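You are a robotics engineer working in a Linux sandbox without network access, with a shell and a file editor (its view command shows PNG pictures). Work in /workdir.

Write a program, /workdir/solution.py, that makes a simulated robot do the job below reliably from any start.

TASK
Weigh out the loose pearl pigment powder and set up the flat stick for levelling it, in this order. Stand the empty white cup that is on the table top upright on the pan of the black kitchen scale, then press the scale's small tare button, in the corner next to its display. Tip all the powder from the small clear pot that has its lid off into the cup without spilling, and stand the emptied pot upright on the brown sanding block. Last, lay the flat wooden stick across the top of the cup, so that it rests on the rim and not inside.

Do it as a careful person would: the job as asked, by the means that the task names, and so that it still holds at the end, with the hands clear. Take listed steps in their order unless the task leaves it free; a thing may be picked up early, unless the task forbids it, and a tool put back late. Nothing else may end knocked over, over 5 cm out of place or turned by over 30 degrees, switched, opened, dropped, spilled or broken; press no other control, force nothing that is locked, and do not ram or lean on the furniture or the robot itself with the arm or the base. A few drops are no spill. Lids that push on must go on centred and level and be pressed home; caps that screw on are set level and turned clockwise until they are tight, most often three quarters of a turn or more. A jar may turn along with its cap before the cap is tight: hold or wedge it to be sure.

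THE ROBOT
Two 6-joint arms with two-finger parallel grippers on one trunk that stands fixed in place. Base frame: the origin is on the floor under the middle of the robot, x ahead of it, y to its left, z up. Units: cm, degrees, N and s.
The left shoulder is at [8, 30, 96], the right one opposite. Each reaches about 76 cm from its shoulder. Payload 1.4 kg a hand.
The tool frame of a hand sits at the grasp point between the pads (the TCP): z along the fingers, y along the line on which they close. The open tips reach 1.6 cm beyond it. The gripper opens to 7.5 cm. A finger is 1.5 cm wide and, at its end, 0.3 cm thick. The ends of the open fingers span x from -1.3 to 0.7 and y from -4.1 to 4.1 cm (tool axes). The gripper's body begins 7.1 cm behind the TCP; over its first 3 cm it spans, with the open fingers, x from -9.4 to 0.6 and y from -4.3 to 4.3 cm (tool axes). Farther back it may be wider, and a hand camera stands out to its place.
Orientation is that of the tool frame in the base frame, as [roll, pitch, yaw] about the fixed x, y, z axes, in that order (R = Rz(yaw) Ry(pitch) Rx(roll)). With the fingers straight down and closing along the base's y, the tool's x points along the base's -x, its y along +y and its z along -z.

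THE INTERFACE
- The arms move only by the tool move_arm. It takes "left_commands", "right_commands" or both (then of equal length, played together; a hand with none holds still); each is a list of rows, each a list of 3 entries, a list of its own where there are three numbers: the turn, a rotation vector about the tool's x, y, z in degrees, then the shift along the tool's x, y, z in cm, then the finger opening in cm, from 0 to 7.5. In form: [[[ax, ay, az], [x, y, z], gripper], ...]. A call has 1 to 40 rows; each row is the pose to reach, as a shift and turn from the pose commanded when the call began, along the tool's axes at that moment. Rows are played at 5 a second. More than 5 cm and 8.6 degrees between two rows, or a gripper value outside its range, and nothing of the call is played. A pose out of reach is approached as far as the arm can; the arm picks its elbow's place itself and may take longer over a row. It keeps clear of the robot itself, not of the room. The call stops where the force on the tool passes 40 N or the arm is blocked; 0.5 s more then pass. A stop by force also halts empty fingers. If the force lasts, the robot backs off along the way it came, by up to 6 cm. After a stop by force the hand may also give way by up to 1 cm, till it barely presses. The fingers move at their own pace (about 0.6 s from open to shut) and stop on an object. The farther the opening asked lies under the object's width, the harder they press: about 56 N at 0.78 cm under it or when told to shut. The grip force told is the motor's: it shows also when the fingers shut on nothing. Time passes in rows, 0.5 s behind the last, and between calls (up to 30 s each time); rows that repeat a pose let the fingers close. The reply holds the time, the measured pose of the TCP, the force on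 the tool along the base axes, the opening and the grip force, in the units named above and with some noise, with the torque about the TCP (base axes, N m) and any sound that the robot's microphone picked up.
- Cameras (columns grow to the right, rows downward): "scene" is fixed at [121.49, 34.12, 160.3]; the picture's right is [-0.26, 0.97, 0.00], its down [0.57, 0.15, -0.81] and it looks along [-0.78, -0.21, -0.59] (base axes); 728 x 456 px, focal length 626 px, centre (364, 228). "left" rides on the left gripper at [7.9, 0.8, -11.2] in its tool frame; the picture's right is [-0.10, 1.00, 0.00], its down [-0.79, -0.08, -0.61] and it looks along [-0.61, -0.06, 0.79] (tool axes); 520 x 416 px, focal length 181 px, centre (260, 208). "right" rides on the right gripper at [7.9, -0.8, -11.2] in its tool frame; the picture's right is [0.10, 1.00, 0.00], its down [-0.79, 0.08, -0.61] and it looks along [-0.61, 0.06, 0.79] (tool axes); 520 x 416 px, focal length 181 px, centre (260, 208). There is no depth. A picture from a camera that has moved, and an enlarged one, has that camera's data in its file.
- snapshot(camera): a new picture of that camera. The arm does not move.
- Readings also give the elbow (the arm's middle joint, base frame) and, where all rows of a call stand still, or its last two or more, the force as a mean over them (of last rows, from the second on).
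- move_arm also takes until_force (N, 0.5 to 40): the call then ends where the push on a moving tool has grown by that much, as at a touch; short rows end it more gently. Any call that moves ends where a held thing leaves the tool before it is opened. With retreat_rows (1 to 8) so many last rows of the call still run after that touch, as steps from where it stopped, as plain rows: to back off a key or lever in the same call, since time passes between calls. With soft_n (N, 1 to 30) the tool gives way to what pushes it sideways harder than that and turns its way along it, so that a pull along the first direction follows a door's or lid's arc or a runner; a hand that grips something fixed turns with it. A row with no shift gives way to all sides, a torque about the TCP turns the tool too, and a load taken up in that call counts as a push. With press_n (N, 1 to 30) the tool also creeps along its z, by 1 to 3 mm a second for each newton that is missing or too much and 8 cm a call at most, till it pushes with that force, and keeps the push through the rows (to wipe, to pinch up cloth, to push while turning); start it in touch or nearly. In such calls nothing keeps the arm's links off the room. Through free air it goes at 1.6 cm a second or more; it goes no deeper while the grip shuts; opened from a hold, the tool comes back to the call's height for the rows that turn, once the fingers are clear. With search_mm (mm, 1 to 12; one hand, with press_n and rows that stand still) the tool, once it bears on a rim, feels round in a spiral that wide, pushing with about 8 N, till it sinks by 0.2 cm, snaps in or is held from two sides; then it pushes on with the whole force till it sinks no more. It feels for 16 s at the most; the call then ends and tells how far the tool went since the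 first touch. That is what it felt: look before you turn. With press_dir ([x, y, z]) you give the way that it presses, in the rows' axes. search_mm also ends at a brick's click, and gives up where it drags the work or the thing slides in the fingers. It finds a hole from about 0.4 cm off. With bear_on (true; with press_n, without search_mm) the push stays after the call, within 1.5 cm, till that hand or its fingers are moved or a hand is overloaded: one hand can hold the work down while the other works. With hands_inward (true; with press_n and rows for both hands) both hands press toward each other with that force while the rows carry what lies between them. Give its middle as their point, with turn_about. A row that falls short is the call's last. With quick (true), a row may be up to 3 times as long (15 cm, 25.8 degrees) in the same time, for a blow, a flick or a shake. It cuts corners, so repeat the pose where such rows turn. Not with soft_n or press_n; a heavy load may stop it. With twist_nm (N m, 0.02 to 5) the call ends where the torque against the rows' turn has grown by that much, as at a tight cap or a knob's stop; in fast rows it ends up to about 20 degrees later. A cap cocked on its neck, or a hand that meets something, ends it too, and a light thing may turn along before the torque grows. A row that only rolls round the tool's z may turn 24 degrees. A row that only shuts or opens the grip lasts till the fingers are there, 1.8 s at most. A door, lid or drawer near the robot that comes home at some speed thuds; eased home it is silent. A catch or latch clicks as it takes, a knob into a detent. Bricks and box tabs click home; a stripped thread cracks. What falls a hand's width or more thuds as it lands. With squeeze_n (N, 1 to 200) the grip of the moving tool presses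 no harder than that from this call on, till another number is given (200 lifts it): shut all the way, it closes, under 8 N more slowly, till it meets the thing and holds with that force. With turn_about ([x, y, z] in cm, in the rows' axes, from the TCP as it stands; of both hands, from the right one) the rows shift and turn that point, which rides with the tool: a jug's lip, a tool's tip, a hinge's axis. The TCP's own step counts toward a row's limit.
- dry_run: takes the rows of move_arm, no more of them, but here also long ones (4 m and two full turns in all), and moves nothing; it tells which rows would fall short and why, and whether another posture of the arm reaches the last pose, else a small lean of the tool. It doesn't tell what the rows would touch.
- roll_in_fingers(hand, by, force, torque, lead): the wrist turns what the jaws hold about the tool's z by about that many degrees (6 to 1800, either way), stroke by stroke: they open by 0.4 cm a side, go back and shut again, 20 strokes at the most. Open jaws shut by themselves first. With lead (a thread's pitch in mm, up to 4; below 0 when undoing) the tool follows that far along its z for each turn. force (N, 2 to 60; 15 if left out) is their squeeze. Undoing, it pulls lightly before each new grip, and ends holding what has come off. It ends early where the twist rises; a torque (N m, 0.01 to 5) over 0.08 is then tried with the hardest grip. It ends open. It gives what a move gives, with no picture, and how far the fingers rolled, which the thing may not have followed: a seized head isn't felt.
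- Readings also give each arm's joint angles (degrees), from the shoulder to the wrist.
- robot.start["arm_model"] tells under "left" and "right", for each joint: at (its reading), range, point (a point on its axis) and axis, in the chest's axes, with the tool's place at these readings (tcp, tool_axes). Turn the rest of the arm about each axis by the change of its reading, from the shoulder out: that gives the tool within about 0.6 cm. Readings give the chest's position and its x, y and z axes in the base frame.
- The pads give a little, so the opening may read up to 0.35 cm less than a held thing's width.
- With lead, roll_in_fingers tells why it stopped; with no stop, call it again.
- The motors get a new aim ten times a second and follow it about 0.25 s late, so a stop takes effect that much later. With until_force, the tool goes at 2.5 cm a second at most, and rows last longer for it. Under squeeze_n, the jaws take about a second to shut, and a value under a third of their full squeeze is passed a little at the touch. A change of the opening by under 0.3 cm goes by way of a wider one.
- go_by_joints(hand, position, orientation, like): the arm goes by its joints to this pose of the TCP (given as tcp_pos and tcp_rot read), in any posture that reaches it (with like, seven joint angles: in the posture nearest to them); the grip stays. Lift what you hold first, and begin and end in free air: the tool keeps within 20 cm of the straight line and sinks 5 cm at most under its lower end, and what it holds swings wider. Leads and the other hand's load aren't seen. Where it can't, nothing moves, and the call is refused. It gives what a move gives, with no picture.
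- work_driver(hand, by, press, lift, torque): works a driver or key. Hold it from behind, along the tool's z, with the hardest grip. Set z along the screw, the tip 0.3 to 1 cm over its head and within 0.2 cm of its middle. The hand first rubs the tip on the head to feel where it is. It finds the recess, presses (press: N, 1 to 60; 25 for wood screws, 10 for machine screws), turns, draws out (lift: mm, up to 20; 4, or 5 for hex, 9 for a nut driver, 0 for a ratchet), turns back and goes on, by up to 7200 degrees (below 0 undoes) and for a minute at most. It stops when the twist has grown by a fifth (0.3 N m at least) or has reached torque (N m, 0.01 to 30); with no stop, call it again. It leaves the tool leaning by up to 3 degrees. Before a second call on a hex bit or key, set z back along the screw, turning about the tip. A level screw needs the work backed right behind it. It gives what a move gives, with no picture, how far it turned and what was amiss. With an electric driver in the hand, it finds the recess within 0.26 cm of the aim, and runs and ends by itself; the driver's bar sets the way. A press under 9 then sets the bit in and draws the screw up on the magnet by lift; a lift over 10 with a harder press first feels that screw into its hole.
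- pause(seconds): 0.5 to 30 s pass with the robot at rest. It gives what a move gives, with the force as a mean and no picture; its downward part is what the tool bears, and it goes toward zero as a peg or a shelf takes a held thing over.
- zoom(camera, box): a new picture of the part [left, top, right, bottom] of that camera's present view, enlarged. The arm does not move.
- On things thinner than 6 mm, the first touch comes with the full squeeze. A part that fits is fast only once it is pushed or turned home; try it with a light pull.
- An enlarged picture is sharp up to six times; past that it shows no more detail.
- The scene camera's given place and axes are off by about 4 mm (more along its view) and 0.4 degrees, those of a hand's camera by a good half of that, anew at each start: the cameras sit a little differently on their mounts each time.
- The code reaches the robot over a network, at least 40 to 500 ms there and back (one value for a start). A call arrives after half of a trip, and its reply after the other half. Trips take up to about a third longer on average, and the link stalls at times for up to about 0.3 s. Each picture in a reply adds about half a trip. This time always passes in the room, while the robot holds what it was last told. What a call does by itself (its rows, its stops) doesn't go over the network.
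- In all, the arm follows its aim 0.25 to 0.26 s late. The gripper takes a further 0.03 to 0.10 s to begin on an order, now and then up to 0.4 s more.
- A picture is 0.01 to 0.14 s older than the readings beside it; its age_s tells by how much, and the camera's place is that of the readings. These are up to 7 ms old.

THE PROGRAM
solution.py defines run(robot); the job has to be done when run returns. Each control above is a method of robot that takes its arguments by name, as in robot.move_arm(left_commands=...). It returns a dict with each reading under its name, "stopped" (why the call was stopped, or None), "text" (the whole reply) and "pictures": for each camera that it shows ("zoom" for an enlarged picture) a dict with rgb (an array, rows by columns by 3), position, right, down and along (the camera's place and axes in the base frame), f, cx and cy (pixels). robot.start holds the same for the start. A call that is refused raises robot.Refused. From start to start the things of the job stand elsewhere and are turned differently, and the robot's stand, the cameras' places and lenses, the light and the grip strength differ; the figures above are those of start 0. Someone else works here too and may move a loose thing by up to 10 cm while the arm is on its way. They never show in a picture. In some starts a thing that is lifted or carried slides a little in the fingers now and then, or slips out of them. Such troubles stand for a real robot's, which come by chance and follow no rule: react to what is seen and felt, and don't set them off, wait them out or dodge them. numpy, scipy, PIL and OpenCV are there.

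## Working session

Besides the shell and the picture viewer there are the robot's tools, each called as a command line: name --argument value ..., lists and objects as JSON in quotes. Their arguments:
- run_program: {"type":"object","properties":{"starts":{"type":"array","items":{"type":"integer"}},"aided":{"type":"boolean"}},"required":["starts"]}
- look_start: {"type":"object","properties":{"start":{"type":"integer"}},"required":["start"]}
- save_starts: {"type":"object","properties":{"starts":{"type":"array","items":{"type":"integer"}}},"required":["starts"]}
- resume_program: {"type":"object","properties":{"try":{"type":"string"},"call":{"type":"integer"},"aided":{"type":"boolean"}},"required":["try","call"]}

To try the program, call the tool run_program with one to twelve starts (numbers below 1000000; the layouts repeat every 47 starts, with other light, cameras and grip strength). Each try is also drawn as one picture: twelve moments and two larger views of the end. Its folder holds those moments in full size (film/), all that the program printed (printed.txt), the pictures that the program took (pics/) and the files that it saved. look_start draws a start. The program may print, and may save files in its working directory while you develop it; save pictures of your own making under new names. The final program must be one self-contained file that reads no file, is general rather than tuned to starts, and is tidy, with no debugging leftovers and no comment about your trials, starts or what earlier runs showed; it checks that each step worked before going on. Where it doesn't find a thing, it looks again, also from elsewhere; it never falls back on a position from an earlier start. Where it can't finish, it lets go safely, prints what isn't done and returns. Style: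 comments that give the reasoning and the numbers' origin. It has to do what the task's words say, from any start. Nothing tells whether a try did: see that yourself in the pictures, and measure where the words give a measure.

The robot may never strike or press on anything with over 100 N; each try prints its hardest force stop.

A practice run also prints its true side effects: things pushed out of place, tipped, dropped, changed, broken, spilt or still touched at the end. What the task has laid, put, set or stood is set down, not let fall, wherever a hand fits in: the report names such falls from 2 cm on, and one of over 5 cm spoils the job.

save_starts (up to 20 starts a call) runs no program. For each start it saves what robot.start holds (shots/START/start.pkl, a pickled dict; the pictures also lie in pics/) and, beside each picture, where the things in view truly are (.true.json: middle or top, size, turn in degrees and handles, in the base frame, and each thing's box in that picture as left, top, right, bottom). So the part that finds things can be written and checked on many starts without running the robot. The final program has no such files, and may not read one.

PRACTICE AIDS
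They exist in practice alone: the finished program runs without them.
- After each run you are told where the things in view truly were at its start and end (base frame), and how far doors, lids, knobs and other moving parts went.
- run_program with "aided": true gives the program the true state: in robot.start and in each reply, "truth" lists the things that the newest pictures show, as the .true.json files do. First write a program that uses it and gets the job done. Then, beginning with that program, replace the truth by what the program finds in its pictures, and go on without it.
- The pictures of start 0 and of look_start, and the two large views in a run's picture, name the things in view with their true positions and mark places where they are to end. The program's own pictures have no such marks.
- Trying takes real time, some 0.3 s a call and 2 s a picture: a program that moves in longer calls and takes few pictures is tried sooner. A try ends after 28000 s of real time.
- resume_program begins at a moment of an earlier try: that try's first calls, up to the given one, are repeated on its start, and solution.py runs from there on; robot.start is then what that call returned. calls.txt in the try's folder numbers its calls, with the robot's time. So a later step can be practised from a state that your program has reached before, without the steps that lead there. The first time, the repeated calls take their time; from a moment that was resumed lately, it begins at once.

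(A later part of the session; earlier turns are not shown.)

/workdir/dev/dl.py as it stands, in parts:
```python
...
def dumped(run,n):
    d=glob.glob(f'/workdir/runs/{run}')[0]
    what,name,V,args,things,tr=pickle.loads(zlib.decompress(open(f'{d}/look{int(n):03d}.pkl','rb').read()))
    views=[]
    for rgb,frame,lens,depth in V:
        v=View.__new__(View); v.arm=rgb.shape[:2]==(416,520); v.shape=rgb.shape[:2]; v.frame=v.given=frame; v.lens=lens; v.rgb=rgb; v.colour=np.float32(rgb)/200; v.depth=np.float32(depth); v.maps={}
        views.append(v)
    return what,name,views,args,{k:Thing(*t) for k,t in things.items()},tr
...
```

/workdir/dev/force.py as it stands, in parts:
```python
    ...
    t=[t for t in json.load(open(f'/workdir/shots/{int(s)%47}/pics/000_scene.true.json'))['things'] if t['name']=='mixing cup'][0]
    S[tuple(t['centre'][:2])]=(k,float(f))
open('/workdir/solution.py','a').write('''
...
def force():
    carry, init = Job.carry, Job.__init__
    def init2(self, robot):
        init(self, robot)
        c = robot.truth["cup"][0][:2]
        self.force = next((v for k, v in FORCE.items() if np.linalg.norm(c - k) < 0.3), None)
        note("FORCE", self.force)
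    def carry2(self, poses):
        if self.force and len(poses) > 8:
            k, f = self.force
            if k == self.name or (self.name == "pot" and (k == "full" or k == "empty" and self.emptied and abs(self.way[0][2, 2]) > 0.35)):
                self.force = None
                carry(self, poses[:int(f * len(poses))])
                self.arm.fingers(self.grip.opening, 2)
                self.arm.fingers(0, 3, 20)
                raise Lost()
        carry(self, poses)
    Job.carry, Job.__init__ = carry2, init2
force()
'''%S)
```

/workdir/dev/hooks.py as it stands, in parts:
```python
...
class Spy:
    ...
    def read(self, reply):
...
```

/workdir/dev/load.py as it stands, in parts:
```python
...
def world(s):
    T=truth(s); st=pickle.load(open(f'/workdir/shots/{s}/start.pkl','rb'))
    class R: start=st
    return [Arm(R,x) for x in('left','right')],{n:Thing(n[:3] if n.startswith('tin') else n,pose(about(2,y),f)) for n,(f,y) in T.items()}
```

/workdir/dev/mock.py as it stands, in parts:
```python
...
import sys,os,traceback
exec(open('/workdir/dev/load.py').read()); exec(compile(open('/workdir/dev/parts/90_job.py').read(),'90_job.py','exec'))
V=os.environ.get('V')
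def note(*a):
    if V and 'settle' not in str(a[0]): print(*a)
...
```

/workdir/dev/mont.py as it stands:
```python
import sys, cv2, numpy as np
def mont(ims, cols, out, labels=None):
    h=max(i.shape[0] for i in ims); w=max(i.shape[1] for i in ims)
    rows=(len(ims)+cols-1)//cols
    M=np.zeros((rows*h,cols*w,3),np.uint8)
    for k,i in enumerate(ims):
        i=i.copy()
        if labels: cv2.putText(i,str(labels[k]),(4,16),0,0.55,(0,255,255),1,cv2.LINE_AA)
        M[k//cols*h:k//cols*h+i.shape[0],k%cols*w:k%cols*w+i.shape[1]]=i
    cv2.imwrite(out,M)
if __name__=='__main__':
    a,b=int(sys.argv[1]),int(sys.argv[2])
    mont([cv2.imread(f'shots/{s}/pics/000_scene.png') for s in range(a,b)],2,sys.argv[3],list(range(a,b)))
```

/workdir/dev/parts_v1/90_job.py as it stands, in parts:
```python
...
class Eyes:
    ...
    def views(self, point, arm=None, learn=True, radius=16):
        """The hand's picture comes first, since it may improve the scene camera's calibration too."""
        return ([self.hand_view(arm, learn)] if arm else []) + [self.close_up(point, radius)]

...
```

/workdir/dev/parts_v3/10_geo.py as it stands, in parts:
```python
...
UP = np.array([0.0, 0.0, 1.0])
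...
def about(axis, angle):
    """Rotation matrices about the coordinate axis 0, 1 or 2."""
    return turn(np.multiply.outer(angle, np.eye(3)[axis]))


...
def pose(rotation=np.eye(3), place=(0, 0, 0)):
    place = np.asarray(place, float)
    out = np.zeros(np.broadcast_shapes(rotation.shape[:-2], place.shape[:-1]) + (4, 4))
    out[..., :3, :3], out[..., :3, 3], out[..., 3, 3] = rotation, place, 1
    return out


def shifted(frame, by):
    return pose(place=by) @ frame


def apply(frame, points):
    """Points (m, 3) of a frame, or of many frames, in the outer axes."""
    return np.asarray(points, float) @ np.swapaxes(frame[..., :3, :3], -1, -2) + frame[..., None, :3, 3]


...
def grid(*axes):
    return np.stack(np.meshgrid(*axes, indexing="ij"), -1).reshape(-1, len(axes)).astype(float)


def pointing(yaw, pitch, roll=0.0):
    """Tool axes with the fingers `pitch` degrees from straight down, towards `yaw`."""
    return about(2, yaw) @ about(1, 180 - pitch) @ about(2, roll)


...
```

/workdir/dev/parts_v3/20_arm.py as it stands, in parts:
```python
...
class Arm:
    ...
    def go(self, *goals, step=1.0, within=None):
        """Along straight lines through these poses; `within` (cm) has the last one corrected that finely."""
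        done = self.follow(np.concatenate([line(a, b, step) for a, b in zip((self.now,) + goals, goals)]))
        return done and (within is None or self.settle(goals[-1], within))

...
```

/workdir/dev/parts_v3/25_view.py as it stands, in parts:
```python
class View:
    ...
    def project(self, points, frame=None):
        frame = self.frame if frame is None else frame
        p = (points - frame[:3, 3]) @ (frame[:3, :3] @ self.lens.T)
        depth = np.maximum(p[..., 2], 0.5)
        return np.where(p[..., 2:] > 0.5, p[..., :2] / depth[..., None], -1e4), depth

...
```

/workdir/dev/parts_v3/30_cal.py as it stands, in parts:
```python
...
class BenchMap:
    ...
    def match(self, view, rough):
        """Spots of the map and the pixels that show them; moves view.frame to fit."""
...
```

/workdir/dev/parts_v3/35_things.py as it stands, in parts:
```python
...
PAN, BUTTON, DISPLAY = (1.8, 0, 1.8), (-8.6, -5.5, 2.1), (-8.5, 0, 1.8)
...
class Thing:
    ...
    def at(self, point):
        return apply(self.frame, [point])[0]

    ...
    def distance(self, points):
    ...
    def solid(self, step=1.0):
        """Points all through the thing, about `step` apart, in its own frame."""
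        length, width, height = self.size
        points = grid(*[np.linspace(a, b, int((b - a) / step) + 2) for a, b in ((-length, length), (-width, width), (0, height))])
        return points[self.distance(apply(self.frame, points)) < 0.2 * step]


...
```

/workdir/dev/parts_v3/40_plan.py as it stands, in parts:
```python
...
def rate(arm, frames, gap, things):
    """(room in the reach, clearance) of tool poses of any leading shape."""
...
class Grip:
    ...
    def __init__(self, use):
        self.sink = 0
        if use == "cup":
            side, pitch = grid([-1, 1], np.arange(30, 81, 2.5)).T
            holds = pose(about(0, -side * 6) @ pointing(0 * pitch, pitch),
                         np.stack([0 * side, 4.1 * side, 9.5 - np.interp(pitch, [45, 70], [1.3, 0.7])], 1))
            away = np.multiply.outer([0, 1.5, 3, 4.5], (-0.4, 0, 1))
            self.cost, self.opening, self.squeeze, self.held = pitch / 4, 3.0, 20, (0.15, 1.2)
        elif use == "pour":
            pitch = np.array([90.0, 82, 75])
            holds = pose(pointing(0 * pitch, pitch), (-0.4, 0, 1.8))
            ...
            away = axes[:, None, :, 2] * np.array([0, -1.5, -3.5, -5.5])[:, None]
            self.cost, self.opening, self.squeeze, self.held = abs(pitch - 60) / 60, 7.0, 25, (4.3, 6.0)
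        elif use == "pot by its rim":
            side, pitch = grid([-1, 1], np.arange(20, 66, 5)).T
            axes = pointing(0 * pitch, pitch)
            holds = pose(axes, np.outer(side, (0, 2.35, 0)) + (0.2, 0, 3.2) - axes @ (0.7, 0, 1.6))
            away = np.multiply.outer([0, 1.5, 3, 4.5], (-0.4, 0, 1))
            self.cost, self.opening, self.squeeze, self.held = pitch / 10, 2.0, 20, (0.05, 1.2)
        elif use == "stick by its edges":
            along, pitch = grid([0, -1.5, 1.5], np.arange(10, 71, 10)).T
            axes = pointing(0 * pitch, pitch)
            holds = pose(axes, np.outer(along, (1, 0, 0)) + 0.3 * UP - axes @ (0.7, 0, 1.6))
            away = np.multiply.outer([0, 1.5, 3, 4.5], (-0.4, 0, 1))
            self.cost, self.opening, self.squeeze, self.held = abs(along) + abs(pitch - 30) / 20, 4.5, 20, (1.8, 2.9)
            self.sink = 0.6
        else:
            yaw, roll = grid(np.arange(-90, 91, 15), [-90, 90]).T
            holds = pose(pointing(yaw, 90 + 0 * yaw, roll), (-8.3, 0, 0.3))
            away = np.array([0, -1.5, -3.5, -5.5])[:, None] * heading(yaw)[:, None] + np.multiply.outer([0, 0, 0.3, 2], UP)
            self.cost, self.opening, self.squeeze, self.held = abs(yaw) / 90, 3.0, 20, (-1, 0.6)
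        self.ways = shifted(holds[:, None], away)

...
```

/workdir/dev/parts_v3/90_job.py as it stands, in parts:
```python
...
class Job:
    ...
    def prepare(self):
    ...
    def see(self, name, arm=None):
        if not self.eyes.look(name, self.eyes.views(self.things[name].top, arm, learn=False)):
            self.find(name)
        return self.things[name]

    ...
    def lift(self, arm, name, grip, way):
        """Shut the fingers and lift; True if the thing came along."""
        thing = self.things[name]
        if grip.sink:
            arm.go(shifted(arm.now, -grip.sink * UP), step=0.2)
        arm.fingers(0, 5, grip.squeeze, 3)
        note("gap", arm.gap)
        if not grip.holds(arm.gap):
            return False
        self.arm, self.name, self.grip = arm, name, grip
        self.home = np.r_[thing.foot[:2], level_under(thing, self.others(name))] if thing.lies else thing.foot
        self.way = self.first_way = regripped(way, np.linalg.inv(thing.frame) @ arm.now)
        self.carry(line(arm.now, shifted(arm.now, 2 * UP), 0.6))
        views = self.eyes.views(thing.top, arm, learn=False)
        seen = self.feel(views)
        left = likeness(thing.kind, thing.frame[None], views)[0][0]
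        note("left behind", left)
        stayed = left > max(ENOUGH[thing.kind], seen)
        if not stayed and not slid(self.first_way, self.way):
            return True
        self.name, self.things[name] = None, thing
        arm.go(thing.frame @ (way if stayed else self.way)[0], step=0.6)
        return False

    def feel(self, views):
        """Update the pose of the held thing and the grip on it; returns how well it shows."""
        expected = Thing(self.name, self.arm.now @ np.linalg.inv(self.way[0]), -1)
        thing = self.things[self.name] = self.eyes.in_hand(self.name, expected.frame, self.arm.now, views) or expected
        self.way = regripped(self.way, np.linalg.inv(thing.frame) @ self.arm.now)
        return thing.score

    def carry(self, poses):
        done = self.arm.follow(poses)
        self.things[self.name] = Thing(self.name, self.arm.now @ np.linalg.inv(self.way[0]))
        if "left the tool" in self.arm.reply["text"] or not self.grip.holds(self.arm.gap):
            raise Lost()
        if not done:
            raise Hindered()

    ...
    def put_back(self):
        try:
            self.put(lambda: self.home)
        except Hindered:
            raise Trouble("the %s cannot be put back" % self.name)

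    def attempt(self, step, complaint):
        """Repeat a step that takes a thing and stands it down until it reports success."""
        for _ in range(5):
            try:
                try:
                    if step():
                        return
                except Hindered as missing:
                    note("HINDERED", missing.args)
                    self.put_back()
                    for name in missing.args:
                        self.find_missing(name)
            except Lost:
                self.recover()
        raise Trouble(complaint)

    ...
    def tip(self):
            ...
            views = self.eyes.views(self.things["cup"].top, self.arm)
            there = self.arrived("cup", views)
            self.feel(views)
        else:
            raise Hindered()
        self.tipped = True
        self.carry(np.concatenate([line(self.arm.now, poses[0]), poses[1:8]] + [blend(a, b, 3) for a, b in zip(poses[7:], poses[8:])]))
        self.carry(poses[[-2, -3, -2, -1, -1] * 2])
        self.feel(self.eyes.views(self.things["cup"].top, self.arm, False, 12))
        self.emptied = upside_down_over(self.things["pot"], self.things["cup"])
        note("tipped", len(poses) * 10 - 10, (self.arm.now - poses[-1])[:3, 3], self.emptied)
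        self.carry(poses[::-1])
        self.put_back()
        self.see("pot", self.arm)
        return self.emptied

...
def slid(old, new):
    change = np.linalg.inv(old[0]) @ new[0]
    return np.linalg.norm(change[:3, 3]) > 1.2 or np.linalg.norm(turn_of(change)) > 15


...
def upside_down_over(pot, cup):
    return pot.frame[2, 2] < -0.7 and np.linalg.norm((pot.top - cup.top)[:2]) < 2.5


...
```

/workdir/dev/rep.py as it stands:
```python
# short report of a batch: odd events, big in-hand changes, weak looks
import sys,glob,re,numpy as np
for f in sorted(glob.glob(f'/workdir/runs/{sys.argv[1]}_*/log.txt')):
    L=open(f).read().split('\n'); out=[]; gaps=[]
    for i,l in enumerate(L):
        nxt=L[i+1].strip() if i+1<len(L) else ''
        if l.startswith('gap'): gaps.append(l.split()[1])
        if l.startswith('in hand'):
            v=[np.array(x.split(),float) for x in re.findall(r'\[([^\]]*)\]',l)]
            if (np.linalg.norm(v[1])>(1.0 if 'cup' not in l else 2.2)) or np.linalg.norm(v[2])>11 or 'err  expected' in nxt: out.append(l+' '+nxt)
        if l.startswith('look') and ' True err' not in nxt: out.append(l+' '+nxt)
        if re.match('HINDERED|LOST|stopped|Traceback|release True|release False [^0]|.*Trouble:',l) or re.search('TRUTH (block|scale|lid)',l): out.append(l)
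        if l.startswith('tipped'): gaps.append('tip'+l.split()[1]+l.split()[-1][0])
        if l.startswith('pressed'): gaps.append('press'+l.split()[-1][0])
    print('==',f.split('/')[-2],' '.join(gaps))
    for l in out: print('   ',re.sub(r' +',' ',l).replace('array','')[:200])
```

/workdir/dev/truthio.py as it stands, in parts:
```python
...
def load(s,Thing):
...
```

```bash
cd /workdir && python3 - <<'E'
p='dev/parts/90_job.py'; s=open(p).read()
old=s[s.index('        self.feel(self.eyes.views(self.things["cup"].top, self.arm, False, 12))'):s.index('        self.put_back()\n        self.see("pot", self.arm)')]
new='''        self.emptied, before = upside_down_over(self.things["pot"], self.things["cup"]), self.way
        note("tipped", len(poses) * 10 - 10, (self.arm.now - poses[-1])[:3, 3], self.emptied)
        self.carry(poses[::-1])
        self.feel(self.eyes.views(self.things["pot"].top, self.arm, learn=False))
        self.emptied = self.emptied and not slid(before, self.way)
'''
s=s.replace(old,new).replace("pot.frame[2, 2] < -0.7 and","pot.frame[2, 2] < -0.55 and")
open(p,'w').write(s)
E
python3 - <<'E'
import glob,re,numpy as np
for f in sorted(glob.glob('/workdir/runs/0*/log.txt')):
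    L=open(f).read().split('\n')
    for i,l in enumerate(L):
        m=re.match(r'look (\w+) .*',l)
        if l.startswith('gap'): break
        if 'TRUTH' in l: print(f.split('/')[-2],l.strip()[:70]) if 'cup' not in l else None
    c=[np.array(re.findall(r'\[([^\]]*)\]',l)[0].split(),float) for l in L[:i] if 'TRUTH cup' in l]
    if len(c)>1 and np.ptp(c,axis=0).max()>1: print(f,'cup',c[0],c[-1])
E
ls runs | wc -l
```

```text
/workdir/runs/017_start22/log.txt cup [68.1 11.5 94.9] [68.4 11.1 95. ]
71
```

```bash
cd /workdir && cat dev/t11.py
```

```text
# rescue plans: pot standing / lying, stick flat, at random places near their carry
exec(open('/workdir/dev/load.py').read())
USES = {"cup": ["cup"], "pot": ["pot", "pot on its side", "pot by its rim"], "stick": ["stick", "stick by its edges"]}
G0=Grip
class Grip(G0):
    def __init__(s,u): G0.__init__(s,u); s.use=u
mode=sys.argv[1]; rng=np.random.default_rng(int(sys.argv[2])); res=[]
def attempt(arms,W,name,spot):
    O=[t for k,t in W.items() if k!=name]; t0=time.time()
    try: arm,t,g,way=plan_take(arms,W[name],USES[name],O,lambda arm,thing,grip,way: plan_put(arm,thing,grip,way,spot,O)[0]); r=arm.side+' '+g.use
    except Trouble: r=None
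    return r,round(time.time()-t0,1)
if mode=='six':
    arms,W=world(6); W['cup']=Thing('cup',pose(place=(52.2,13.2,91.8))); W['pot']=Thing('pot',pose(place=(54.4,4.5,91.8))); print(attempt(arms,W,'pot',W['tinR'].top)); sys.exit()
for n in range(int(sys.argv[3])):
    s=int(rng.choice([k for k in range(47) if k!=39])); arms,W=world(s); cup0=W['cup']; W['cup']=Thing('cup',pose(place=W['scale'].at(PAN)))
    name='stick' if mode=='stick' else 'cup' if mode=='cup' else 'pot'
    a,b={'stand':(W['tinR'],W['cup']),'lie':(W['tinR'],W['block']),'stick':(W['tinL'],W['cup']),'cup':(cup0,W['cup'])}[mode]
    O=[t for k,t in W.items() if k!=name]
    for _ in range(500):
        p=a.foot+(b.foot-a.foot)*rng.uniform(.2,1)+rng.normal(size=3)*(1.5 if mode=='stand' else 4); p[2]=90
        if W['scale'].distance(p+UP)<0: p[2]=91.8
        yaw=rng.uniform(-180,180) if mode!='stick' else W['stick'].yaw+rng.normal()*25
        t=Thing(name,pose(about(2,yaw)@about(1,90-np.degrees(TAPER.get(name,0))),p+2.8*UP) if mode in('lie','cup') else pose(about(2,yaw),p))
        if min(o.distance(apply(t.frame,t.solid())+.25*UP).min() for o in O)>0.1: break
    W[name]=t; r=attempt(arms,W,name,{'pot':W['tinR'].top,'stick':W['cup'].top,'cup':W['scale'].at(PAN)}[name]); res.append(r[0] is not None); print(s,t.foot-W['scale'].foot,round(yaw),r)
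print(mode,np.mean(res))
```

```bash
cd /workdir && cat > dev/t18.py <<'E'
exec(open('/workdir/dev/load.py').read())
rng=np.random.default_rng(0)
for n in range(16):
    s=int(rng.choice([k for k in range(47) if k!=39])); arms,W=world(s); W['cup']=Thing('cup',pose(place=W['scale'].at(PAN)))
    a,b=W['tinL'],W['cup']; O=[t for k,t in W.items() if k!='stick']
    for _ in range(500):
        p=a.foot+(b.foot-a.foot)*rng.uniform(.2,1)+rng.normal(size=3)*4; p[2]=90
        if W['scale'].distance(p+UP)<0: p[2]=91.8
        t=Thing('stick',pose(about(2,W['stick'].yaw+rng.normal()*25),p))
        if min(o.distance(apply(t.frame,t.solid())+.25*UP).min() for o in O)>0.1: break
    along,pitch=grid(np.arange(-8,8.1,1),np.arange(-30,71,10)).T
    axes=pointing(0*pitch,pitch); low=np.where(pitch[:,None]>=0,np.array([0.7,0,1.6]),np.array([-1.3,0,1.6]))
    holds=pose(axes,np.outer(along,(1,0,0))+0.3*UP-(axes@low[...,None])[...,0])
    out=[]
    for arm in arms:
        F=(t.frame@pose(about(2,np.array([0,180.]))))[:,None]@holds
        e,c=rate(arm,F,4.5,O); ok=(e>.1)&(c>.4)
        G=(pose(about(2,np.arange(-180,180,10.)),W['cup'].top))[:,None]@holds
        e2,c2=rate(arm,G,4.5,O); ok2=((e2>.1)&(c2>.4)).any(0)
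        both=ok.any(0)&ok2
        out.append((arm.side[0],int((e>.1).sum()),int(ok.sum()),int(both.sum()),sorted(set(along[both]))[:20:3],sorted(set(pitch[both]))))
    print(s,(t.foot-W['scale'].foot).round(),round(t.yaw),str(out).replace('np.float64',''))
E
python3 dev/t18.py
```

```text
40 [ 7. 23.  0.] -96 [('l', 0, 0, 0, [], []), ('r', 11, 0, 0, [], [])]
29 [7. 5. 2.] -74 [('l', 57, 0, 0, [], []), ('r', 0, 0, 0, [], [])]
44 [-2.  6.  2.] -122 [('l', 120, 9, 3, [(6.0)], [(-30.0)]), ('r', 35, 1, 1, [(-8.0)], [(50.0)])]
6 [-4.  8.  2.] -86 [('l', 237, 32, 2, [(-3.0)], [(-30.0)]), ('r', 32, 0, 0, [], [])]
13 [-6.  8.  2.] -104 [('l', 270, 88, 25, [(-4.0), (-1.0), (3.0), (6.0)], [(-30.0), (-20.0), (30.0), (40.0), (50.0)]), ('r', 44, 2, 2, [(-8.0)], [(50.0)])]
40 [-4.  7.  2.] -114 [('l', 23, 2, 0, [], []), ('r', 92, 9, 4, [(-8.0), (8.0)], [(50.0)])]
12 [-6.  2.  2.] -106 [('l', 270, 61, 12, [(-7.0), (3.0), (6.0)], [(-30.0), (-20.0), (30.0)]), ('r', 53, 12, 4, [(-8.0), (-5.0)], [(50.0)])]
35 [-2.  4.  2.] -96 [('l', 8, 0, 0, [], []), ('r', 11, 0, 0, [], [])]
38 [2. 8. 2.] -142 [('l', 116, 8, 5, [(6.0)], [(-30.0), (40.0), (50.0)]), ('r', 35, 0, 0, [], [])]
19 [-4.  2.  2.] -94 [('l', 102, 10, 0, [], []), ('r', 32, 1, 1, [(-7.0)], [(50.0)])]
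7 [6. 3. 2.] -94 [('l', 9, 0, 0, [], []), ('r', 28, 0, 0, [], [])]
11 [7. 1. 2.] -103 [('l', 0, 0, 0, [], []), ('r', 6, 0, 0, [], [])]
46 [-4.  5.  2.] -108 [('l', 54, 1, 0, [], []), ('r', 113, 11, 4, [(-8.0), (8.0)], [(40.0), (50.0)])]
22 [-3.  7.  2.] -89 [('l', 77, 0, 0, [], []), ('r', 69, 0, 0, [], [])]
17 [-6.  1.  2.] -141 [('l', 205, 71, 37, [(-8.0), (-5.0), (-2.0), (1.0), (4.0), (7.0)], [(-30.0), (-20.0), (20.0), (30.0), (40.0), (50.0)]), ('r', 72, 24, 11, [(-8.0), (-5.0), (-2.0)], [(40.0), (50.0)])]
5 [11. -3.  2.] -77 [('l', 6, 0, 0, [], []), ('r', 0, 0, 0, [], [])]
```

```bash
cd /workdir && python3 - <<'E'
p='dev/parts/40_plan.py'; s=open(p).read()
a=s.index('        elif use == "stick by its edges":'); b=s.index('        else:\n            yaw, roll = grid')
s=s[:a]+s[b:]; s=s.replace("        self.sink = 0\n","")
open(p,'w').write(s)
p='dev/parts/90_job.py'; s=open(p).read()
s=s.replace(', "stick by its edges"]',']').replace('''        if grip.sink:
            arm.go(shifted(arm.now, -grip.sink * UP), step=0.2)
''','')
open(p,'w').write(s)
p='dev/force.py'; s=open(p).read()
s=s.replace("(k,float(f))","(k,eval(f))")
s=s.replace("    Job.carry, Job.__init__ = carry2, init2\n",'''    prepare = Job.prepare
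    def prepare2(self):
        prepare(self)
        if self.force and self.force[0].startswith("shift"):
            (k, f), self.force = self.force, None
            t = self.things[k[5:]]
            self.things[k[5:]] = Thing(t.kind, shifted(t.frame @ pose(about(2, f[2])), (f[0], f[1], 0)))
    Job.carry, Job.__init__, Job.prepare = carry2, init2, prepare2
''')
open(p,'w').write(s)
E
sh dev/build.sh && python3 dev/force.py 2:empty:0.3 7:empty:0.35 8:empty:0.3 15:empty:0.45 16:shiftcup:-5,-7,0 18:shiftblock:7,-6,25 20:shiftscale:-4,-3,0 25:shiftcup:4,8,0 26:cup:0.75 && python3 dev/mock.py 5 | tail -1
```

```text
5  t 334 calls 110 pics 69 least 0.5 True True True
```

run_program --starts '[2,7,8,15,16,18,20,25,26]' --aided true

```text
start 2: the program ran to its end; ended at 449 s after 180 calls; force stops 0; side effects: none; picture: runs/024_start2/film.png
truly, at the start (base frame, cm): mixing cup middle [61.0, 22.5, 94.7], turned -90.0 degrees; kitchen scale pan top [52.8, 6.5, 91.8], turned -90.0 degrees; kitchen scale tare button middle [42.4, 1.0, 91.9], slid to -0.0 (shut 0.0, open 0.2); pearl pigment pot middle [54.5, -13.1, 104.0], turned 1.0 degrees; sanding block middle [47.5, -36.0, 91.5], turned -104.0 degrees; stir stick middle [48.0, 31.5, 101.9], turned -105.0 degrees; gloss paint tin middle [48.0, 31.5, 95.9], turned -90.0 degrees; lid middle [42.0, -10.5, 90.5], turned -90.0 degrees; kitchen scale middle [51.0, 6.5, 90.9], turned -90.0 degrees; gloss paint tin middle [55.0, -10.5, 95.9], turned -90.0 degrees; glove drawer middle [56.4, -10.5, 76.5], slid to 0.0 (shut 0.0, open 38.0); clamp drawer middle [56.5, 50.2, 76.5], slid to 0.0 (shut 0.0, open 38.0); mixing drawer middle [56.5, -61.8, 76.5], slid to 0.0 (shut 0.0, open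 38.0)
truly, at the end (base frame, cm): mixing cup middle [52.8, 6.0, 96.5], turned -102.0 degrees; kitchen scale pan top [52.8, 6.5, 91.8], turned -90.0 degrees; kitchen scale tare button middle [42.4, 1.0, 91.9], slid to -0.0 (shut 0.0, open 0.2); pearl pigment pot middle [47.5, -36.1, 95.2], turned 36.0 degrees; sanding block middle [47.5, -36.0, 91.5], turned -104.0 degrees; stir stick middle [52.9, 5.9, 101.4], turned -105.0 degrees; gloss paint tin middle [48.0, 31.5, 95.9], turned -90.0 degrees
truly, parts that move: kitchen scale tare button slides from 0 (shut) to 2 (open) mm: -0 at the start, -0 to 2 on the way, -0 at the end; glove drawer slides from 0 (shut) to 380 (open) mm: 0 at the start, 0 to 0 on the way, 0 at the end; clamp drawer slides from 0 (shut) to 380 (open) mm: 0 at the start, 0 to 0 on the way, 0 at the end; mixing drawer slides from 0 (shut) to 380 (open) mm: 0 at the start, 0 to 0 on the way, 0 at the end
Done: the powder is in the tared cup, the pot is on the block and the stick lies across the rim.

start 7: the program ran to its end; ended at 546 s after 222 calls; force stops 0; side effects: none; picture: runs/024_start7/film.png
truly, at the start (base frame, cm): mixing cup middle [67.8, 21.2, 94.7], turned 80.0 degrees; kitchen scale pan top [52.8, 3.1, 91.8], turned -90.0 degrees; kitchen scale tare button middle [42.4, -2.4, 91.9], slid to -0.0 (shut 0.0, open 0.2); pearl pigment pot middle [53.4, -13.5, 104.0], turned -21.0 degrees; sanding block middle [50.7, -31.5, 91.5], turned 148.0 degrees; stir stick middle [48.0, 28.1, 101.9], turned -105.0 degrees; gloss paint tin middle [48.0, 28.1, 95.9], turned -90.0 degrees; lid middle [42.0, -13.9, 90.5], turned -90.0 degrees; gloss paint tin middle [55.0, -13.9, 95.9], turned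 -90.0 degrees; kitchen scale middle [51.0, 3.1, 90.9], turned -90.0 degrees; mixing drawer middle [56.5, -41.8, 76.5], slid to 0.0 (shut 0.0, open 38.0); glove drawer middle [56.4, 9.5, 76.5], slid to 0.0 (shut 0.0, open 38.0)
truly, at the end (base frame, cm): mixing cup middle [52.6, 3.0, 96.5], turned 77.0 degrees; kitchen scale pan top [52.8, 3.1, 91.8], turned -90.0 degrees; kitchen scale tare button middle [42.4, -2.4, 91.9], slid to -0.0 (shut 0.0, open 0.2); pearl pigment pot middle [50.3, -31.9, 95.2], turned -38.0 degrees; sanding block middle [50.4, -32.0, 91.5], turned 150.0 degrees; stir stick middle [52.7, 2.7, 101.4], turned -105.0 degrees
truly, parts that move: kitchen scale tare button slides from 0 (shut) to 2 (open) mm: -0 at the start, -0 to 1.2 on the way, -0 at the end; mixing drawer slides from 0 (shut) to 380 (open) mm: 0 at the start, 0 to 0 on the way, 0 at the end; glove drawer slides from 0 (shut) to 380 (open) mm: 0 at the start, 0 to 0 on the way, 0 at the end
Done: the powder is in the tared cup, the pot is on the block and the stick lies across the rim.

start 8: the program ran to its end; ended at 455 s after 189 calls; force stops 0; side effects: none; picture: runs/024_start8/film.png
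truly, at the start (base frame, cm): mixing cup middle [66.0, 39.0, 94.7], turned -90.0 degrees; kitchen scale tare button middle [47.4, 17.5, 91.9], slid to -0.0 (shut 0.0, open 0.2); pearl pigment pot middle [59.4, 7.1, 104.0], turned 136.0 degrees; sanding block middle [67.4, -11.0, 91.5], turned -64.0 degrees; stir stick middle [53.0, 48.0, 101.9], turned -105.0 degrees; kitchen scale middle [56.0, 23.0, 90.9], turned -90.0 degrees; lid middle [47.0, 6.0, 90.5], turned -90.0 degrees; gloss paint tin middle [53.0, 48.0, 95.9], turned -90.0 degrees; gloss paint tin middle [60.0, 6.0, 95.9], turned -90.0 degrees; mixing drawer middle [61.5, -51.8, 76.5], slid to 0.0 (shut 0.0, open 38.0); glove drawer middle [61.4, -0.5, 76.5], slid to 0.0 (shut 0.0, open 38.0); clamp drawer middle [61.5, 60.2, 76.5], slid to 0.0 (shut 0.0, open 38.0)
truly, at the end (base frame, cm): mixing cup middle [57.9, 22.9, 96.5], turned -92.0 degrees; kitchen scale pan top [57.8, 23.0, 91.8], turned -90.0 degrees; kitchen scale tare button middle [47.4, 17.5, 91.9], slid to -0.0 (shut 0.0, open 0.2); pearl pigment pot middle [67.7, -11.4, 95.2], turned 150.0 degrees; sanding block middle [67.4, -11.0, 91.5], turned -64.0 degrees; stir stick middle [58.1, 22.2, 101.4], turned -106.0 degrees
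truly, parts that move: kitchen scale tare button slides from 0 (shut) to 2 (open) mm: -0 at the start, -0 to 1.6 on the way, -0 at the end; mixing drawer slides from 0 (shut) to 380 (open) mm: 0 at the start, 0 to 0 on the way, 0 at the end; glove drawer slides from 0 (shut) to 380 (open) mm: 0 at the start, 0 to 0 on the way, 0 at the end; clamp drawer slides from 0 (shut) to 380 (open) mm: 0 at the start, 0 to 0 on the way, 0 at the end
Done: the powder is in the tared cup, the pot is on the block and the stick lies across the rim.

start 15: the program ran to its end; ended at 398 s after 141 calls; force stops 0; side effects: pearl pot was dropped, not set down; picture: runs/024_start15/film.png
truly, at the start (base frame, cm): mixing cup middle [61.0, 35.8, 94.7], turned -90.0 degrees; kitchen scale pan top [52.8, 19.8, 91.8], turned -90.0 degrees; kitchen scale tare button middle [42.4, 14.3, 91.9], slid to -0.0 (shut 0.0, open 0.2); pearl pigment pot middle [55.8, 1.8, 104.0], turned 98.0 degrees; sanding block middle [62.4, -13.1, 91.5], turned 71.0 degrees; stir stick middle [48.0, 44.8, 101.9], turned -105.0 degrees; kitchen scale middle [51.0, 19.8, 90.9], turned -90.0 degrees; gloss paint tin middle [48.0, 44.8, 95.9], turned -90.0 degrees; lid middle [42.0, 2.8, 90.5], turned -90.0 degrees; mixing drawer middle [56.5, -51.8, 76.5], slid to 0.0 (shut 0.0, open 38.0); gloss paint tin middle [55.0, 2.8, 95.9], turned -90.0 degrees; glove drawer middle [56.4, -0.5, 76.5], slid to 0.0 (shut 0.0, open 38.0); clamp drawer middle [56.5, 60.2, 76.5], slid to 0.0 (shut 0.0, open 38.0)
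truly, at the end (base frame, cm): mixing cup middle [52.8, 19.8, 96.5], turned -88.0 degrees; kitchen scale tare button middle [42.4, 14.3, 91.9], slid to -0.0 (shut 0.0, open 0.2); sanding block middle [62.4, -13.2, 91.5], turned 71.0 degrees; stir stick middle [48.0, 44.8, 101.9], turned -105.0 degrees; gloss paint tin middle [48.0, 44.8, 95.9], turned -90.0 degrees
truly, parts that move: kitchen scale tare button slides from 0 (shut) to 2 (open) mm: -0 at the start, -0 to 1.1 on the way, -0 at the end; mixing drawer slides from 0 (shut) to 380 (open) mm: 0 at the start, 0 to 0 on the way, 0 at the end; glove drawer slides from 0 (shut) to 380 (open) mm: 0 at the start, 0 to 0 on the way, 0 at the end; clamp drawer slides from 0 (shut) to 380 (open) mm: 0 at the start, 0 to 0 on the way, 0 at the end
Stopped: the pot is nowhere to be seen. Not done: standing the pot on the block, laying the stick across the cup, the last check.

start 16: the program ran to its end; ended at 378 s after 167 calls; force stops 0; side effects: none; picture: runs/024_start16/film.png
truly, at the start (base frame, cm): mixing cup middle [64.4, 2.4, 94.7], turned 171.0 degrees; kitchen scale pan top [47.8, -4.2, 91.8], turned -90.0 degrees; kitchen scale tare button middle [37.4, -9.7, 91.9], slid to -0.0 (shut 0.0, open 0.2); pearl pigment pot middle [51.1, -22.0, 104.0], turned -132.0 degrees; sanding block middle [55.7, -34.1, 91.5], turned -47.0 degrees; stir stick middle [43.0, 20.8, 101.9], turned -105.0 degrees; gloss paint tin middle [43.0, 20.8, 95.9], turned -90.0 degrees; lid middle [37.0, -21.2, 90.5], turned -90.0 degrees; gloss paint tin middle [50.0, -21.2, 95.9], turned -90.0 degrees; kitchen scale middle [46.0, -4.2, 90.9], turned -90.0 degrees; mixing drawer middle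 [51.5, -56.8, 76.5], slid to 0.0 (shut 0.0, open 38.0); clamp drawer middle [51.5, 55.2, 76.5], slid to 0.0 (shut 0.0, open 38.0)
truly, at the end (base frame, cm): mixing cup middle [47.8, -4.0, 96.5], turned 168.0 degrees; kitchen scale pan top [47.8, -4.2, 91.8], turned -90.0 degrees; kitchen scale tare button middle [37.4, -9.7, 91.9], slid to -0.0 (shut 0.0, open 0.2); pearl pigment pot middle [55.9, -34.7, 95.2], turned -111.0 degrees; sanding block middle [55.7, -34.1, 91.5], turned -47.0 degrees; stir stick middle [47.9, -4.3, 101.4], turned -105.0 degrees
truly, parts that move: kitchen scale tare button slides from 0 (shut) to 2 (open) mm: -0 at the start, -0 to 0.5 on the way, -0 at the end; mixing drawer slides from 0 (shut) to 380 (open) mm: 0 at the start, 0 to 0 on the way, 0 at the end; clamp drawer slides from 0 (shut) to 380 (open) mm: 0 at the start, 0 to 0 on the way, 0 at the end; glove drawer slides from 0 (shut) to 380 (open) mm: 0 at the start, 0 to 0 on the way, 0 at the end
Done: the powder is in the tared cup, the pot is on the block and the stick lies across the rim.

start 18: the program ran to its end; ended at 409 s after 163 calls; force stops 0; side effects: none; picture: runs/024_start18/film.png
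truly, at the start (base frame, cm): mixing cup middle [71.9, 23.3, 94.7], turned -71.0 degrees; kitchen scale pan top [52.8, 6.8, 91.8], turned -90.0 degrees; kitchen scale tare button middle [42.4, 1.3, 91.9], slid to -0.0 (shut 0.0, open 0.2); pearl pigment pot middle [55.4, -11.4, 104.0], turned 76.0 degrees; sanding block middle [61.6, -27.4, 91.5], turned 104.0 degrees; stir stick middle [48.0, 31.8, 101.9], turned -105.0 degrees; gloss paint tin middle [48.0, 31.8, 95.9], turned -90.0 degrees; lid middle [42.0, -10.2, 90.5], turned -90.0 degrees; kitchen scale middle [51.0, 6.8, 90.9], turned -90.0 degrees; mixing drawer middle [56.5, -31.8, 76.5], slid to 0.0 (shut 0.0, open 38.0); glove drawer middle [56.4, 19.5, 76.5], slid to 0.0 (shut 0.0, open 38.0); gloss paint tin middle [55.0, -10.2, 95.9], turned -90.0 degrees; heat gun fan middle [66.2, -54.7, 93.4], turned to 0.0 degrees (shut 0.0, open 360.0)
truly, at the end (base frame, cm): mixing cup middle [52.9, 6.8, 96.5], turned -69.0 degrees; kitchen scale pan top [52.8, 6.8, 91.8], turned -90.0 degrees; kitchen scale tare button middle [42.4, 1.3, 91.9], slid to -0.0 (shut 0.0, open 0.2); pearl pigment pot middle [61.7, -27.4, 95.2], turned 81.0 degrees; sanding block middle [61.6, -27.4, 91.5], turned 103.0 degrees; stir stick middle [53.1, 6.5, 101.4], turned -105.0 degrees
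truly, parts that move: kitchen scale tare button slides from 0 (shut) to 2 (open) mm: -0 at the start, -0 to 0.5 on the way, -0 at the end; mixing drawer slides from 0 (shut) to 380 (open) mm: 0 at the start, 0 to 0 on the way, 0 at the end; glove drawer slides from 0 (shut) to 380 (open) mm: 0 at the start, 0 to 0 on the way, 0 at the end; heat gun fan turns from 0 (shut) to 360 (open) degrees: 0 at the start, 0 to 0 on the way, 0 at the end
Done: the powder is in the tared cup, the pot is on the block and the stick lies across the rim.

start 20: the program ran to its end; ended at 395 s after 160 calls; force stops 0; side effects: none; picture: runs/024_start20/film.png
truly, at the start (base frame, cm): mixing cup middle [64.8, 20.2, 94.7], turned -27.0 degrees; kitchen scale pan top [52.8, -3.7, 91.8], turned -90.0 degrees; kitchen scale tare button middle [42.4, -9.2, 91.9], slid to -0.0 (shut 0.0, open 0.2); pearl pigment pot middle [54.4, -19.8, 104.0], turned -27.0 degrees; sanding block middle [47.0, -38.1, 91.5], turned 166.0 degrees; stir stick middle [48.0, 21.3, 101.9], turned -105.0 degrees; lid middle [42.0, -20.7, 90.5], turned -90.0 degrees; gloss paint tin middle [48.0, 21.3, 95.9], turned -90.0 degrees; gloss paint tin middle [55.0, -20.7, 95.9], turned -90.0 degrees; kitchen scale middle [51.0, -3.7, 90.9], turned -90.0 degrees; mixing drawer middle [56.5, -51.8, 76.5], slid to 0.0 (shut 0.0, open 38.0); glove drawer middle [56.4, -0.5, 76.5], slid to 0.0 (shut 0.0, open 38.0); clamp drawer middle [56.5, 60.2, 76.5], slid to 0.0 (shut 0.0, open 38.0)
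truly, at the end (base frame, cm): mixing cup middle [52.8, -3.8, 96.5], turned -57.0 degrees; kitchen scale pan top [52.8, -3.7, 91.8], turned -90.0 degrees; kitchen scale tare button middle [42.4, -9.2, 91.9], slid to -0.0 (shut 0.0, open 0.2); pearl pigment pot middle [46.7, -38.3, 95.2], turned -28.0 degrees; sanding block middle [47.0, -38.1, 91.5], turned 166.0 degrees; stir stick middle [53.1, -4.0, 101.4], turned -114.0 degrees
truly, parts that move: kitchen scale tare button slides from 0 (shut) to 2 (open) mm: -0 at the start, -0 to 2 on the way, -0 at the end; mixing drawer slides from 0 (shut) to 380 (open) mm: 0 at the start, 0 to 0 on the way, 0 at the end; glove drawer slides from 0 (shut) to 380 (open) mm: 0 at the start, 0 to 0 on the way, 0 at the end; clamp drawer slides from 0 (shut) to 380 (open) mm: 0 at the start, 0 to 0 on the way, 0 at the end; heat gun fan turns from 0 (shut) to 360 (open) degrees: 0 at the start, 0 to 0 on the way, 0 at the end
Done: the powder is in the tared cup, the pot is on the block and the stick lies across the rim.

start 25: the program ran to its end; ended at 387 s after 159 calls; force stops 0; side effects: none; picture: runs/024_start25/film.png
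truly, at the start (base frame, cm): mixing cup middle [64.9, 23.6, 94.7], turned 156.0 degrees; kitchen scale pan top [52.8, -0.9, 91.8], turned -90.0 degrees; kitchen scale tare button middle [42.4, -6.4, 91.9], slid to -0.0 (shut 0.0, open 0.2); pearl pigment pot middle [55.3, -19.3, 104.0], turned -55.0 degrees; sanding block middle [56.9, -36.1, 91.5], turned -6.0 degrees; stir stick middle [48.0, 24.1, 101.9], turned -105.0 degrees; lid middle [42.0, -17.9, 90.5], turned -90.0 degrees; gloss paint tin middle [48.0, 24.1, 95.9], turned -90.0 degrees; gloss paint tin middle [55.0, -17.9, 95.9], turned -90.0 degrees; kitchen scale middle [51.0, -0.9, 90.9], turned -90.0 degrees; mixing drawer middle [56.5, -51.8, 76.5], slid to 0.0 (shut 0.0, open 38.0); glove drawer middle [56.4, -0.5, 76.5], slid to 0.0 (shut 0.0, open 38.0); clamp drawer middle [56.5, 60.2, 76.5], slid to 0.0 (shut 0.0, open 38.0)
truly, at the end (base frame, cm): mixing cup middle [53.0, -1.2, 96.5], turned 139.0 degrees; kitchen scale pan top [52.8, -0.9, 91.8], turned -90.0 degrees; kitchen scale tare button middle [42.4, -6.4, 91.9], slid to -0.0 (shut 0.0, open 0.2); pearl pigment pot middle [57.3, -36.1, 95.2], turned -34.0 degrees; sanding block middle [56.9, -36.1, 91.5], turned -6.0 degrees; stir stick middle [53.0, -1.6, 101.4], turned -105.0 degrees
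truly, parts that move: kitchen scale tare button slides from 0 (shut) to 2 (open) mm: -0 at the start, -0 to 1.5 on the way, -0 at the end; mixing drawer slides from 0 (shut) to 380 (open) mm: 0 at the start, 0 to 0 on the way, 0 at the end; glove drawer slides from 0 (shut) to 380 (open) mm: 0 at the start, 0 to 0 on the way, 0 at the end; clamp drawer slides from 0 (shut) to 380 (open) mm: 0 at the start, 0 to 0 on the way, 0 at the end
Done: the powder is in the tared cup, the pot is on the block and the stick lies across the rim.

start 26: the program ran to its end; ended at 292 s after 102 calls; force stops 0; side effects: none; picture: runs/024_start26/film.png
truly, at the start (base frame, cm): mixing cup middle [66.3, 18.8, 94.7], turned 62.0 degrees; kitchen scale pan top [57.8, 0.5, 91.8], turned -90.0 degrees; kitchen scale tare button middle [47.4, -5.0, 91.9], slid to -0.0 (shut 0.0, open 0.2); pearl pigment pot middle [59.4, -17.6, 104.0], turned -121.0 degrees; sanding block middle [46.6, -26.9, 91.5], turned 141.0 degrees; stir stick middle [53.0, 25.5, 101.9], turned -105.0 degrees; lid middle [47.0, -16.5, 90.5], turned -90.0 degrees; gloss paint tin middle [53.0, 25.5, 95.9], turned -90.0 degrees; gloss paint tin middle [60.0, -16.5, 95.9], turned -90.0 degrees; mixing drawer middle [61.5, -46.8, 76.5], slid to 0.0 (shut 0.0, open 38.0); kitchen scale middle [56.0, 0.5, 90.9], turned -90.0 degrees; glove drawer middle [61.4, 4.5, 76.5], slid to 0.0 (shut 0.0, open 38.0)
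truly, at the end (base frame, cm): mixing cup middle [61.5, 6.3, 96.5], turned 48.0 degrees; kitchen scale pan top [57.8, 0.5, 91.8], turned -90.0 degrees; kitchen scale tare button middle [47.4, -5.0, 91.9], slid to -0.0 (shut 0.0, open 0.2); pearl pigment pot middle [59.4, -17.6, 104.0], turned -121.0 degrees; sanding block middle [46.6, -26.9, 91.5], turned 141.0 degrees; stir stick middle [53.0, 25.5, 101.9], turned -105.0 degrees
truly, parts that move: kitchen scale tare button slides from 0 (shut) to 2 (open) mm: -0 at the start, -0 to -0 on the way, -0 at the end; mixing drawer slides from 0 (shut) to 380 (open) mm: 0 at the start, 0 to 0 on the way, 0 at the end; glove drawer slides from 0 (shut) to 380 (open) mm: 0 at the start, 0 to 0 on the way, 0 at the end
Stopped: no arm can both take the cup and bring it where it is to go. Not done: standing the cup on the scale, pressing tare, tipping the powder into the cup, standing the pot on the block, laying the stick across the cup, the last check.
```

```bash
cd /workdir && python3 dev/rep.py 024; grep -h -B3 -A2 "^pressed" runs/024_start16/log.txt runs/024_start18/log.txt runs/024_start2/log.txt| cut -c1-160; for s in 15 26; do echo == $s; grep -A24 "^LOST" runs/024_start$s/log.txt | grep -v "settle\|^cal\|^far\|File\|    [a-z]" | cut -c1-200; done; grep -B6 "^LOST" runs/024_start15/log.txt; ls runs/024_start16/pics | tail -12
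```

```text
== 024_start15 0.61 pressT 5.18 tip170T 5.24
    LOST pot None 0.02
    Traceback (most recent call last):
    Traceback (most recent call last):
    <run_path>.Trouble: the pot is nowhere to be seen
== 024_start16 0.98 pressT 5.19 tip170T 5.21 0.13
== 024_start18 0.6 pressT 5.28 tip170T 5.25 0.17
== 024_start2 0.53 pressT 5.14 tip170T 5.3 5.33 0.15
    LOST pot None 0.0
== 024_start20 0.58 pressT 5.42 tip170T 5.38 0.15
== 024_start25 0.62 pressT 5.18 tip170T 5.1 0.13
== 024_start26 1.24 0.88
    LOST cup None 0.0
    look cup [62.98 3.45 94.6 ] 0.11 outline 0.21 rise -0.22 #25 call 90 t=233 False err [-0.94 0.19 -1.16]
    Traceback (most recent call last):
    <run_path>.Trouble: no arm can both take the cup and bring it where it is to go
== 024_start7 0.96 pressT 5.3 tip170T 5.29 5.06 5.25 5.24 0.16
    LOST pot None 0.0
    release True 0.7
    in hand pot [ 54.62 -13.44 117.18] [ 0.01 0.24 -0.1 ] [ 1.73 -0.78 -0.01] 0.0 #41 call 142 t=375 err expected err [0.73 0.44 1.58]
    release True 0.7
     TRUTH block [ 50.4 -32. 91.5] [90.0, 93.0] 150.0 0
    stopped stopped in row 21 (right hand): the held thing left the tool; the commanded pose is now the measured one
    LOST pot stopped in row 21 (right hand): the held thing left the tool; the commanded pose is now the measured one 2.92
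== 024_start8 0.68 pressT 5.22 tip170T 5.16 5.28 0.16
    LOST pot None 0.0
  settle 0 [-0.2   0.09 -0.46]
  settle 1 [-0.07  0.01 -0.16]
   heard: click
pressed [ 0.03 -0.01  0.24] True
plan -90.80290498063425 right of 6
route left [60.99  0.    3.61] [ 4.19 19.88]
--
  settle 0 [-0.16  0.09 -0.39]
  settle 1 [-0.03  0.06 -0.1 ]
   heard: click
pressed [ 0.02 -0.05  0.18] True
plan -91.1950570057717 left of 6
route left [55.11  0.08  1.06] [0.77 3.43]
--
  settle 1 [-0.06 -0.05 -0.28]
  settle 2 [ 0.13 -0.09  0.47]
   heard: click
pressed [ 0.03 -0.07  0.09] True
plan -90.77289650171168 left of 6
route left [44.76  0.    0.61] [0.35 3.43]
== 15
LOST pot None 0.02
route right [43.79  0.    8.57] [ 8.17 21.14]
seek pot [(array([56.84, 15.37, 91.8 ]), 0.13, np.False_), (array([55.77, 16.74, 94.6 ]), 0.16, np.True_)]
     #36 call 127 t=303 err 
route left [33.65  0.   10.54] [20.44 12.51]
seek pot [(array([ 59.92,   4.71, 101.8 ]), -0.1, np.False_), (array([43.14, 39.02, 92.8 ]), 0.1, np.True_)]
     #37 call 129 t=325 err 
route left [15.7   0.    8.51] [12.49  8.51]
seek pot [(array([65.81, 11.3 , 90.  ]), -0.09, np.False_), (array([ 71.08, -15.24,  92.8 ]), 0.07, np.True_)]
     #38 call 131 t=333 err 
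route left [12.81  0.    8.46] [8.33 9.51]
seek pot [(array([ 46.15,  44.23, 101.8 ]), 0.06, np.False_), (array([56.83, 28.31, 94.6 ]), 0.08, np.True_)]
     #39 call 133 t=345 err 
route left [28.67  0.    9.73] [ 9.49 21.22]
route right [41.55  0.   19.11] [21.42 19.11]
seek pot [(array([61.48, -3.8 , 90.  ]), 0.16, np.False_), (array([50.95, 12.18, 94.6 ]), 0.17, np.True_)]
     #40 call 136 t=365 err 
route right [15.74  0.    9.75] [19.25  9.91]
seek pot [(array([ 50.48,   0.69, 101.8 ]), 0.12, np.False_), (array([47.  , 18.49, 94.6 ]), 0.14, np.True_)]
     #41 call 138 t=373 err 
== 26
LOST cup None 0.0
route left [49.1   0.    6.48] [11.96 21.76]
seek cup [(array([59.94,  5.84, 91.8 ]), 0.4, np.False_), (array([62.38,  3.39, 94.6 ]), 0.54, np.True_)]
     #23 call 81 t=205 err [-0.5   0.14 -1.16]
plan 35.279929696606786 left of 15
route left [85.33  0.    2.4 ] [22.14  2.4 ]
no match left
look cup [62.64  3.56 94.6 ] 0.22 outline 0.33 rise 0.0
     #24 call 85 t=226 True err [-0.44  0.09 -1.16]
    TRUTH cup [59.9  6.4 96.5] [91.8, 101.3] 46.0 0
look cup [62.98  3.45 94.6 ] 0.11 outline 0.21 rise -0.22
     #25 call 90 t=233 False err [-0.94  0.19 -1.16]
    TRUTH cup [61.5  6.3 96.5] [91.8, 101.3] 48.0 0
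look cup [65.04  4.05 94.6 ] 0.23 outline 0.31 rise 0.0
     #26 call 93 t=238 True err [-0.43  0.26 -1.16]
plan 34.503634478472364 right of 23
route left [80.22  0.    2.4 ] [ 1.55 21.54]
route right [81.26  0.01  2.65] [20.89  2.65]
in hand pot [ 56.03   1.84 104.9 ] [ 0.09 -0.3   0.11] [ 0.1  -0.26 -0.  ] 0.39
     #35 call 116 t=280 err [ 0.18  0.01 -0.  ] expected err [-0.03  0.23 -0.11]
left behind -0.4166295416788064
release False 0
    TRUTH pot [ 58.6  -2.4 107.4] [105.2, 109.6] 160.0 1
    TRUTH pot [61.5 -3.9 92.2] [90.0, 94.4] -60.0 0
LOST pot None 0.02
190_zoom.json
190_zoom.png
194_zoom.json
194_zoom.png
195_zoom.json
195_zoom.png
196_zoom.json
196_zoom.png
197_zoom.json
197_zoom.png
198_zoom.json
198_zoom.png
```

```bash
cd /workdir && python3 - <<'E'
exec(open('/workdir/dev/dl.py').read().split("if __name__")[0])
ims=[];lab=[]
for r,n,p,rad in [('024_start26',23,(59.9,6.4,96),130),('024_start15',36,(61.5,-3.9,92),130),('024_start15',40,(61.5,-3.9,92),130),('024_start15',37,(61.5,-3.9,92),130)]:
    what,name,views,args,things,tr=dumped(r,n); v=views[0]
    u=v.project(np.array(p))[0].astype(int); im=np.ascontiguousarray(v.rgb[...,::-1]); im=cv2.copyMakeBorder(im,300,300,300,300,0)
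    ims.append(cv2.resize(im[u[1]+300-rad:u[1]+300+rad,u[0]+300-rad:u[0]+300+rad],(400,400))); lab.append(r+':%d'%n)
for s in (16,18):
    f=sorted(glob.glob(f'/workdir/runs/024_start{s}/pics/*_zoom.png'))[-5]; im=cv2.imread(f); ims.append(cv2.resize(im,(400,400))); lab.append(str(s))
mont(ims,3,'/workdir/dev/m0.png',lab)
E
python3 dev/t11.py cup 0 12 2>&1 | tail -13
```

```text
40 [8.23 6.22 4.6 ] 114 (None, 0.0)
29 [ 9.51 16.54  2.8 ] -42 (None, 0.0)
21 [13.37 12.    2.8 ] -5 (None, 0.0)
46 [ 6.4  -3.95  4.6 ] -18 (None, 0.0)
42 [ 9.7  -5.03  4.6 ] -14 (None, 0.0)
36 [13.3  3.8  2.8] -31 (None, 0.0)
12 [6.22 6.02 4.6 ] 154 ('left cup', 2.4)
33 [1.21 6.65 4.6 ] 165 ('left cup', 2.6)
16 [8.39 0.39 4.6 ] -21 (None, 0.0)
6 [19.96  5.67  2.8 ] -25 (None, 0.0)
41 [14.17  7.34  2.8 ] 111 (None, 0.1)
45 [9.94 6.92 4.6 ] 46 (None, 0.0)
cup 0.16666666666666666
```

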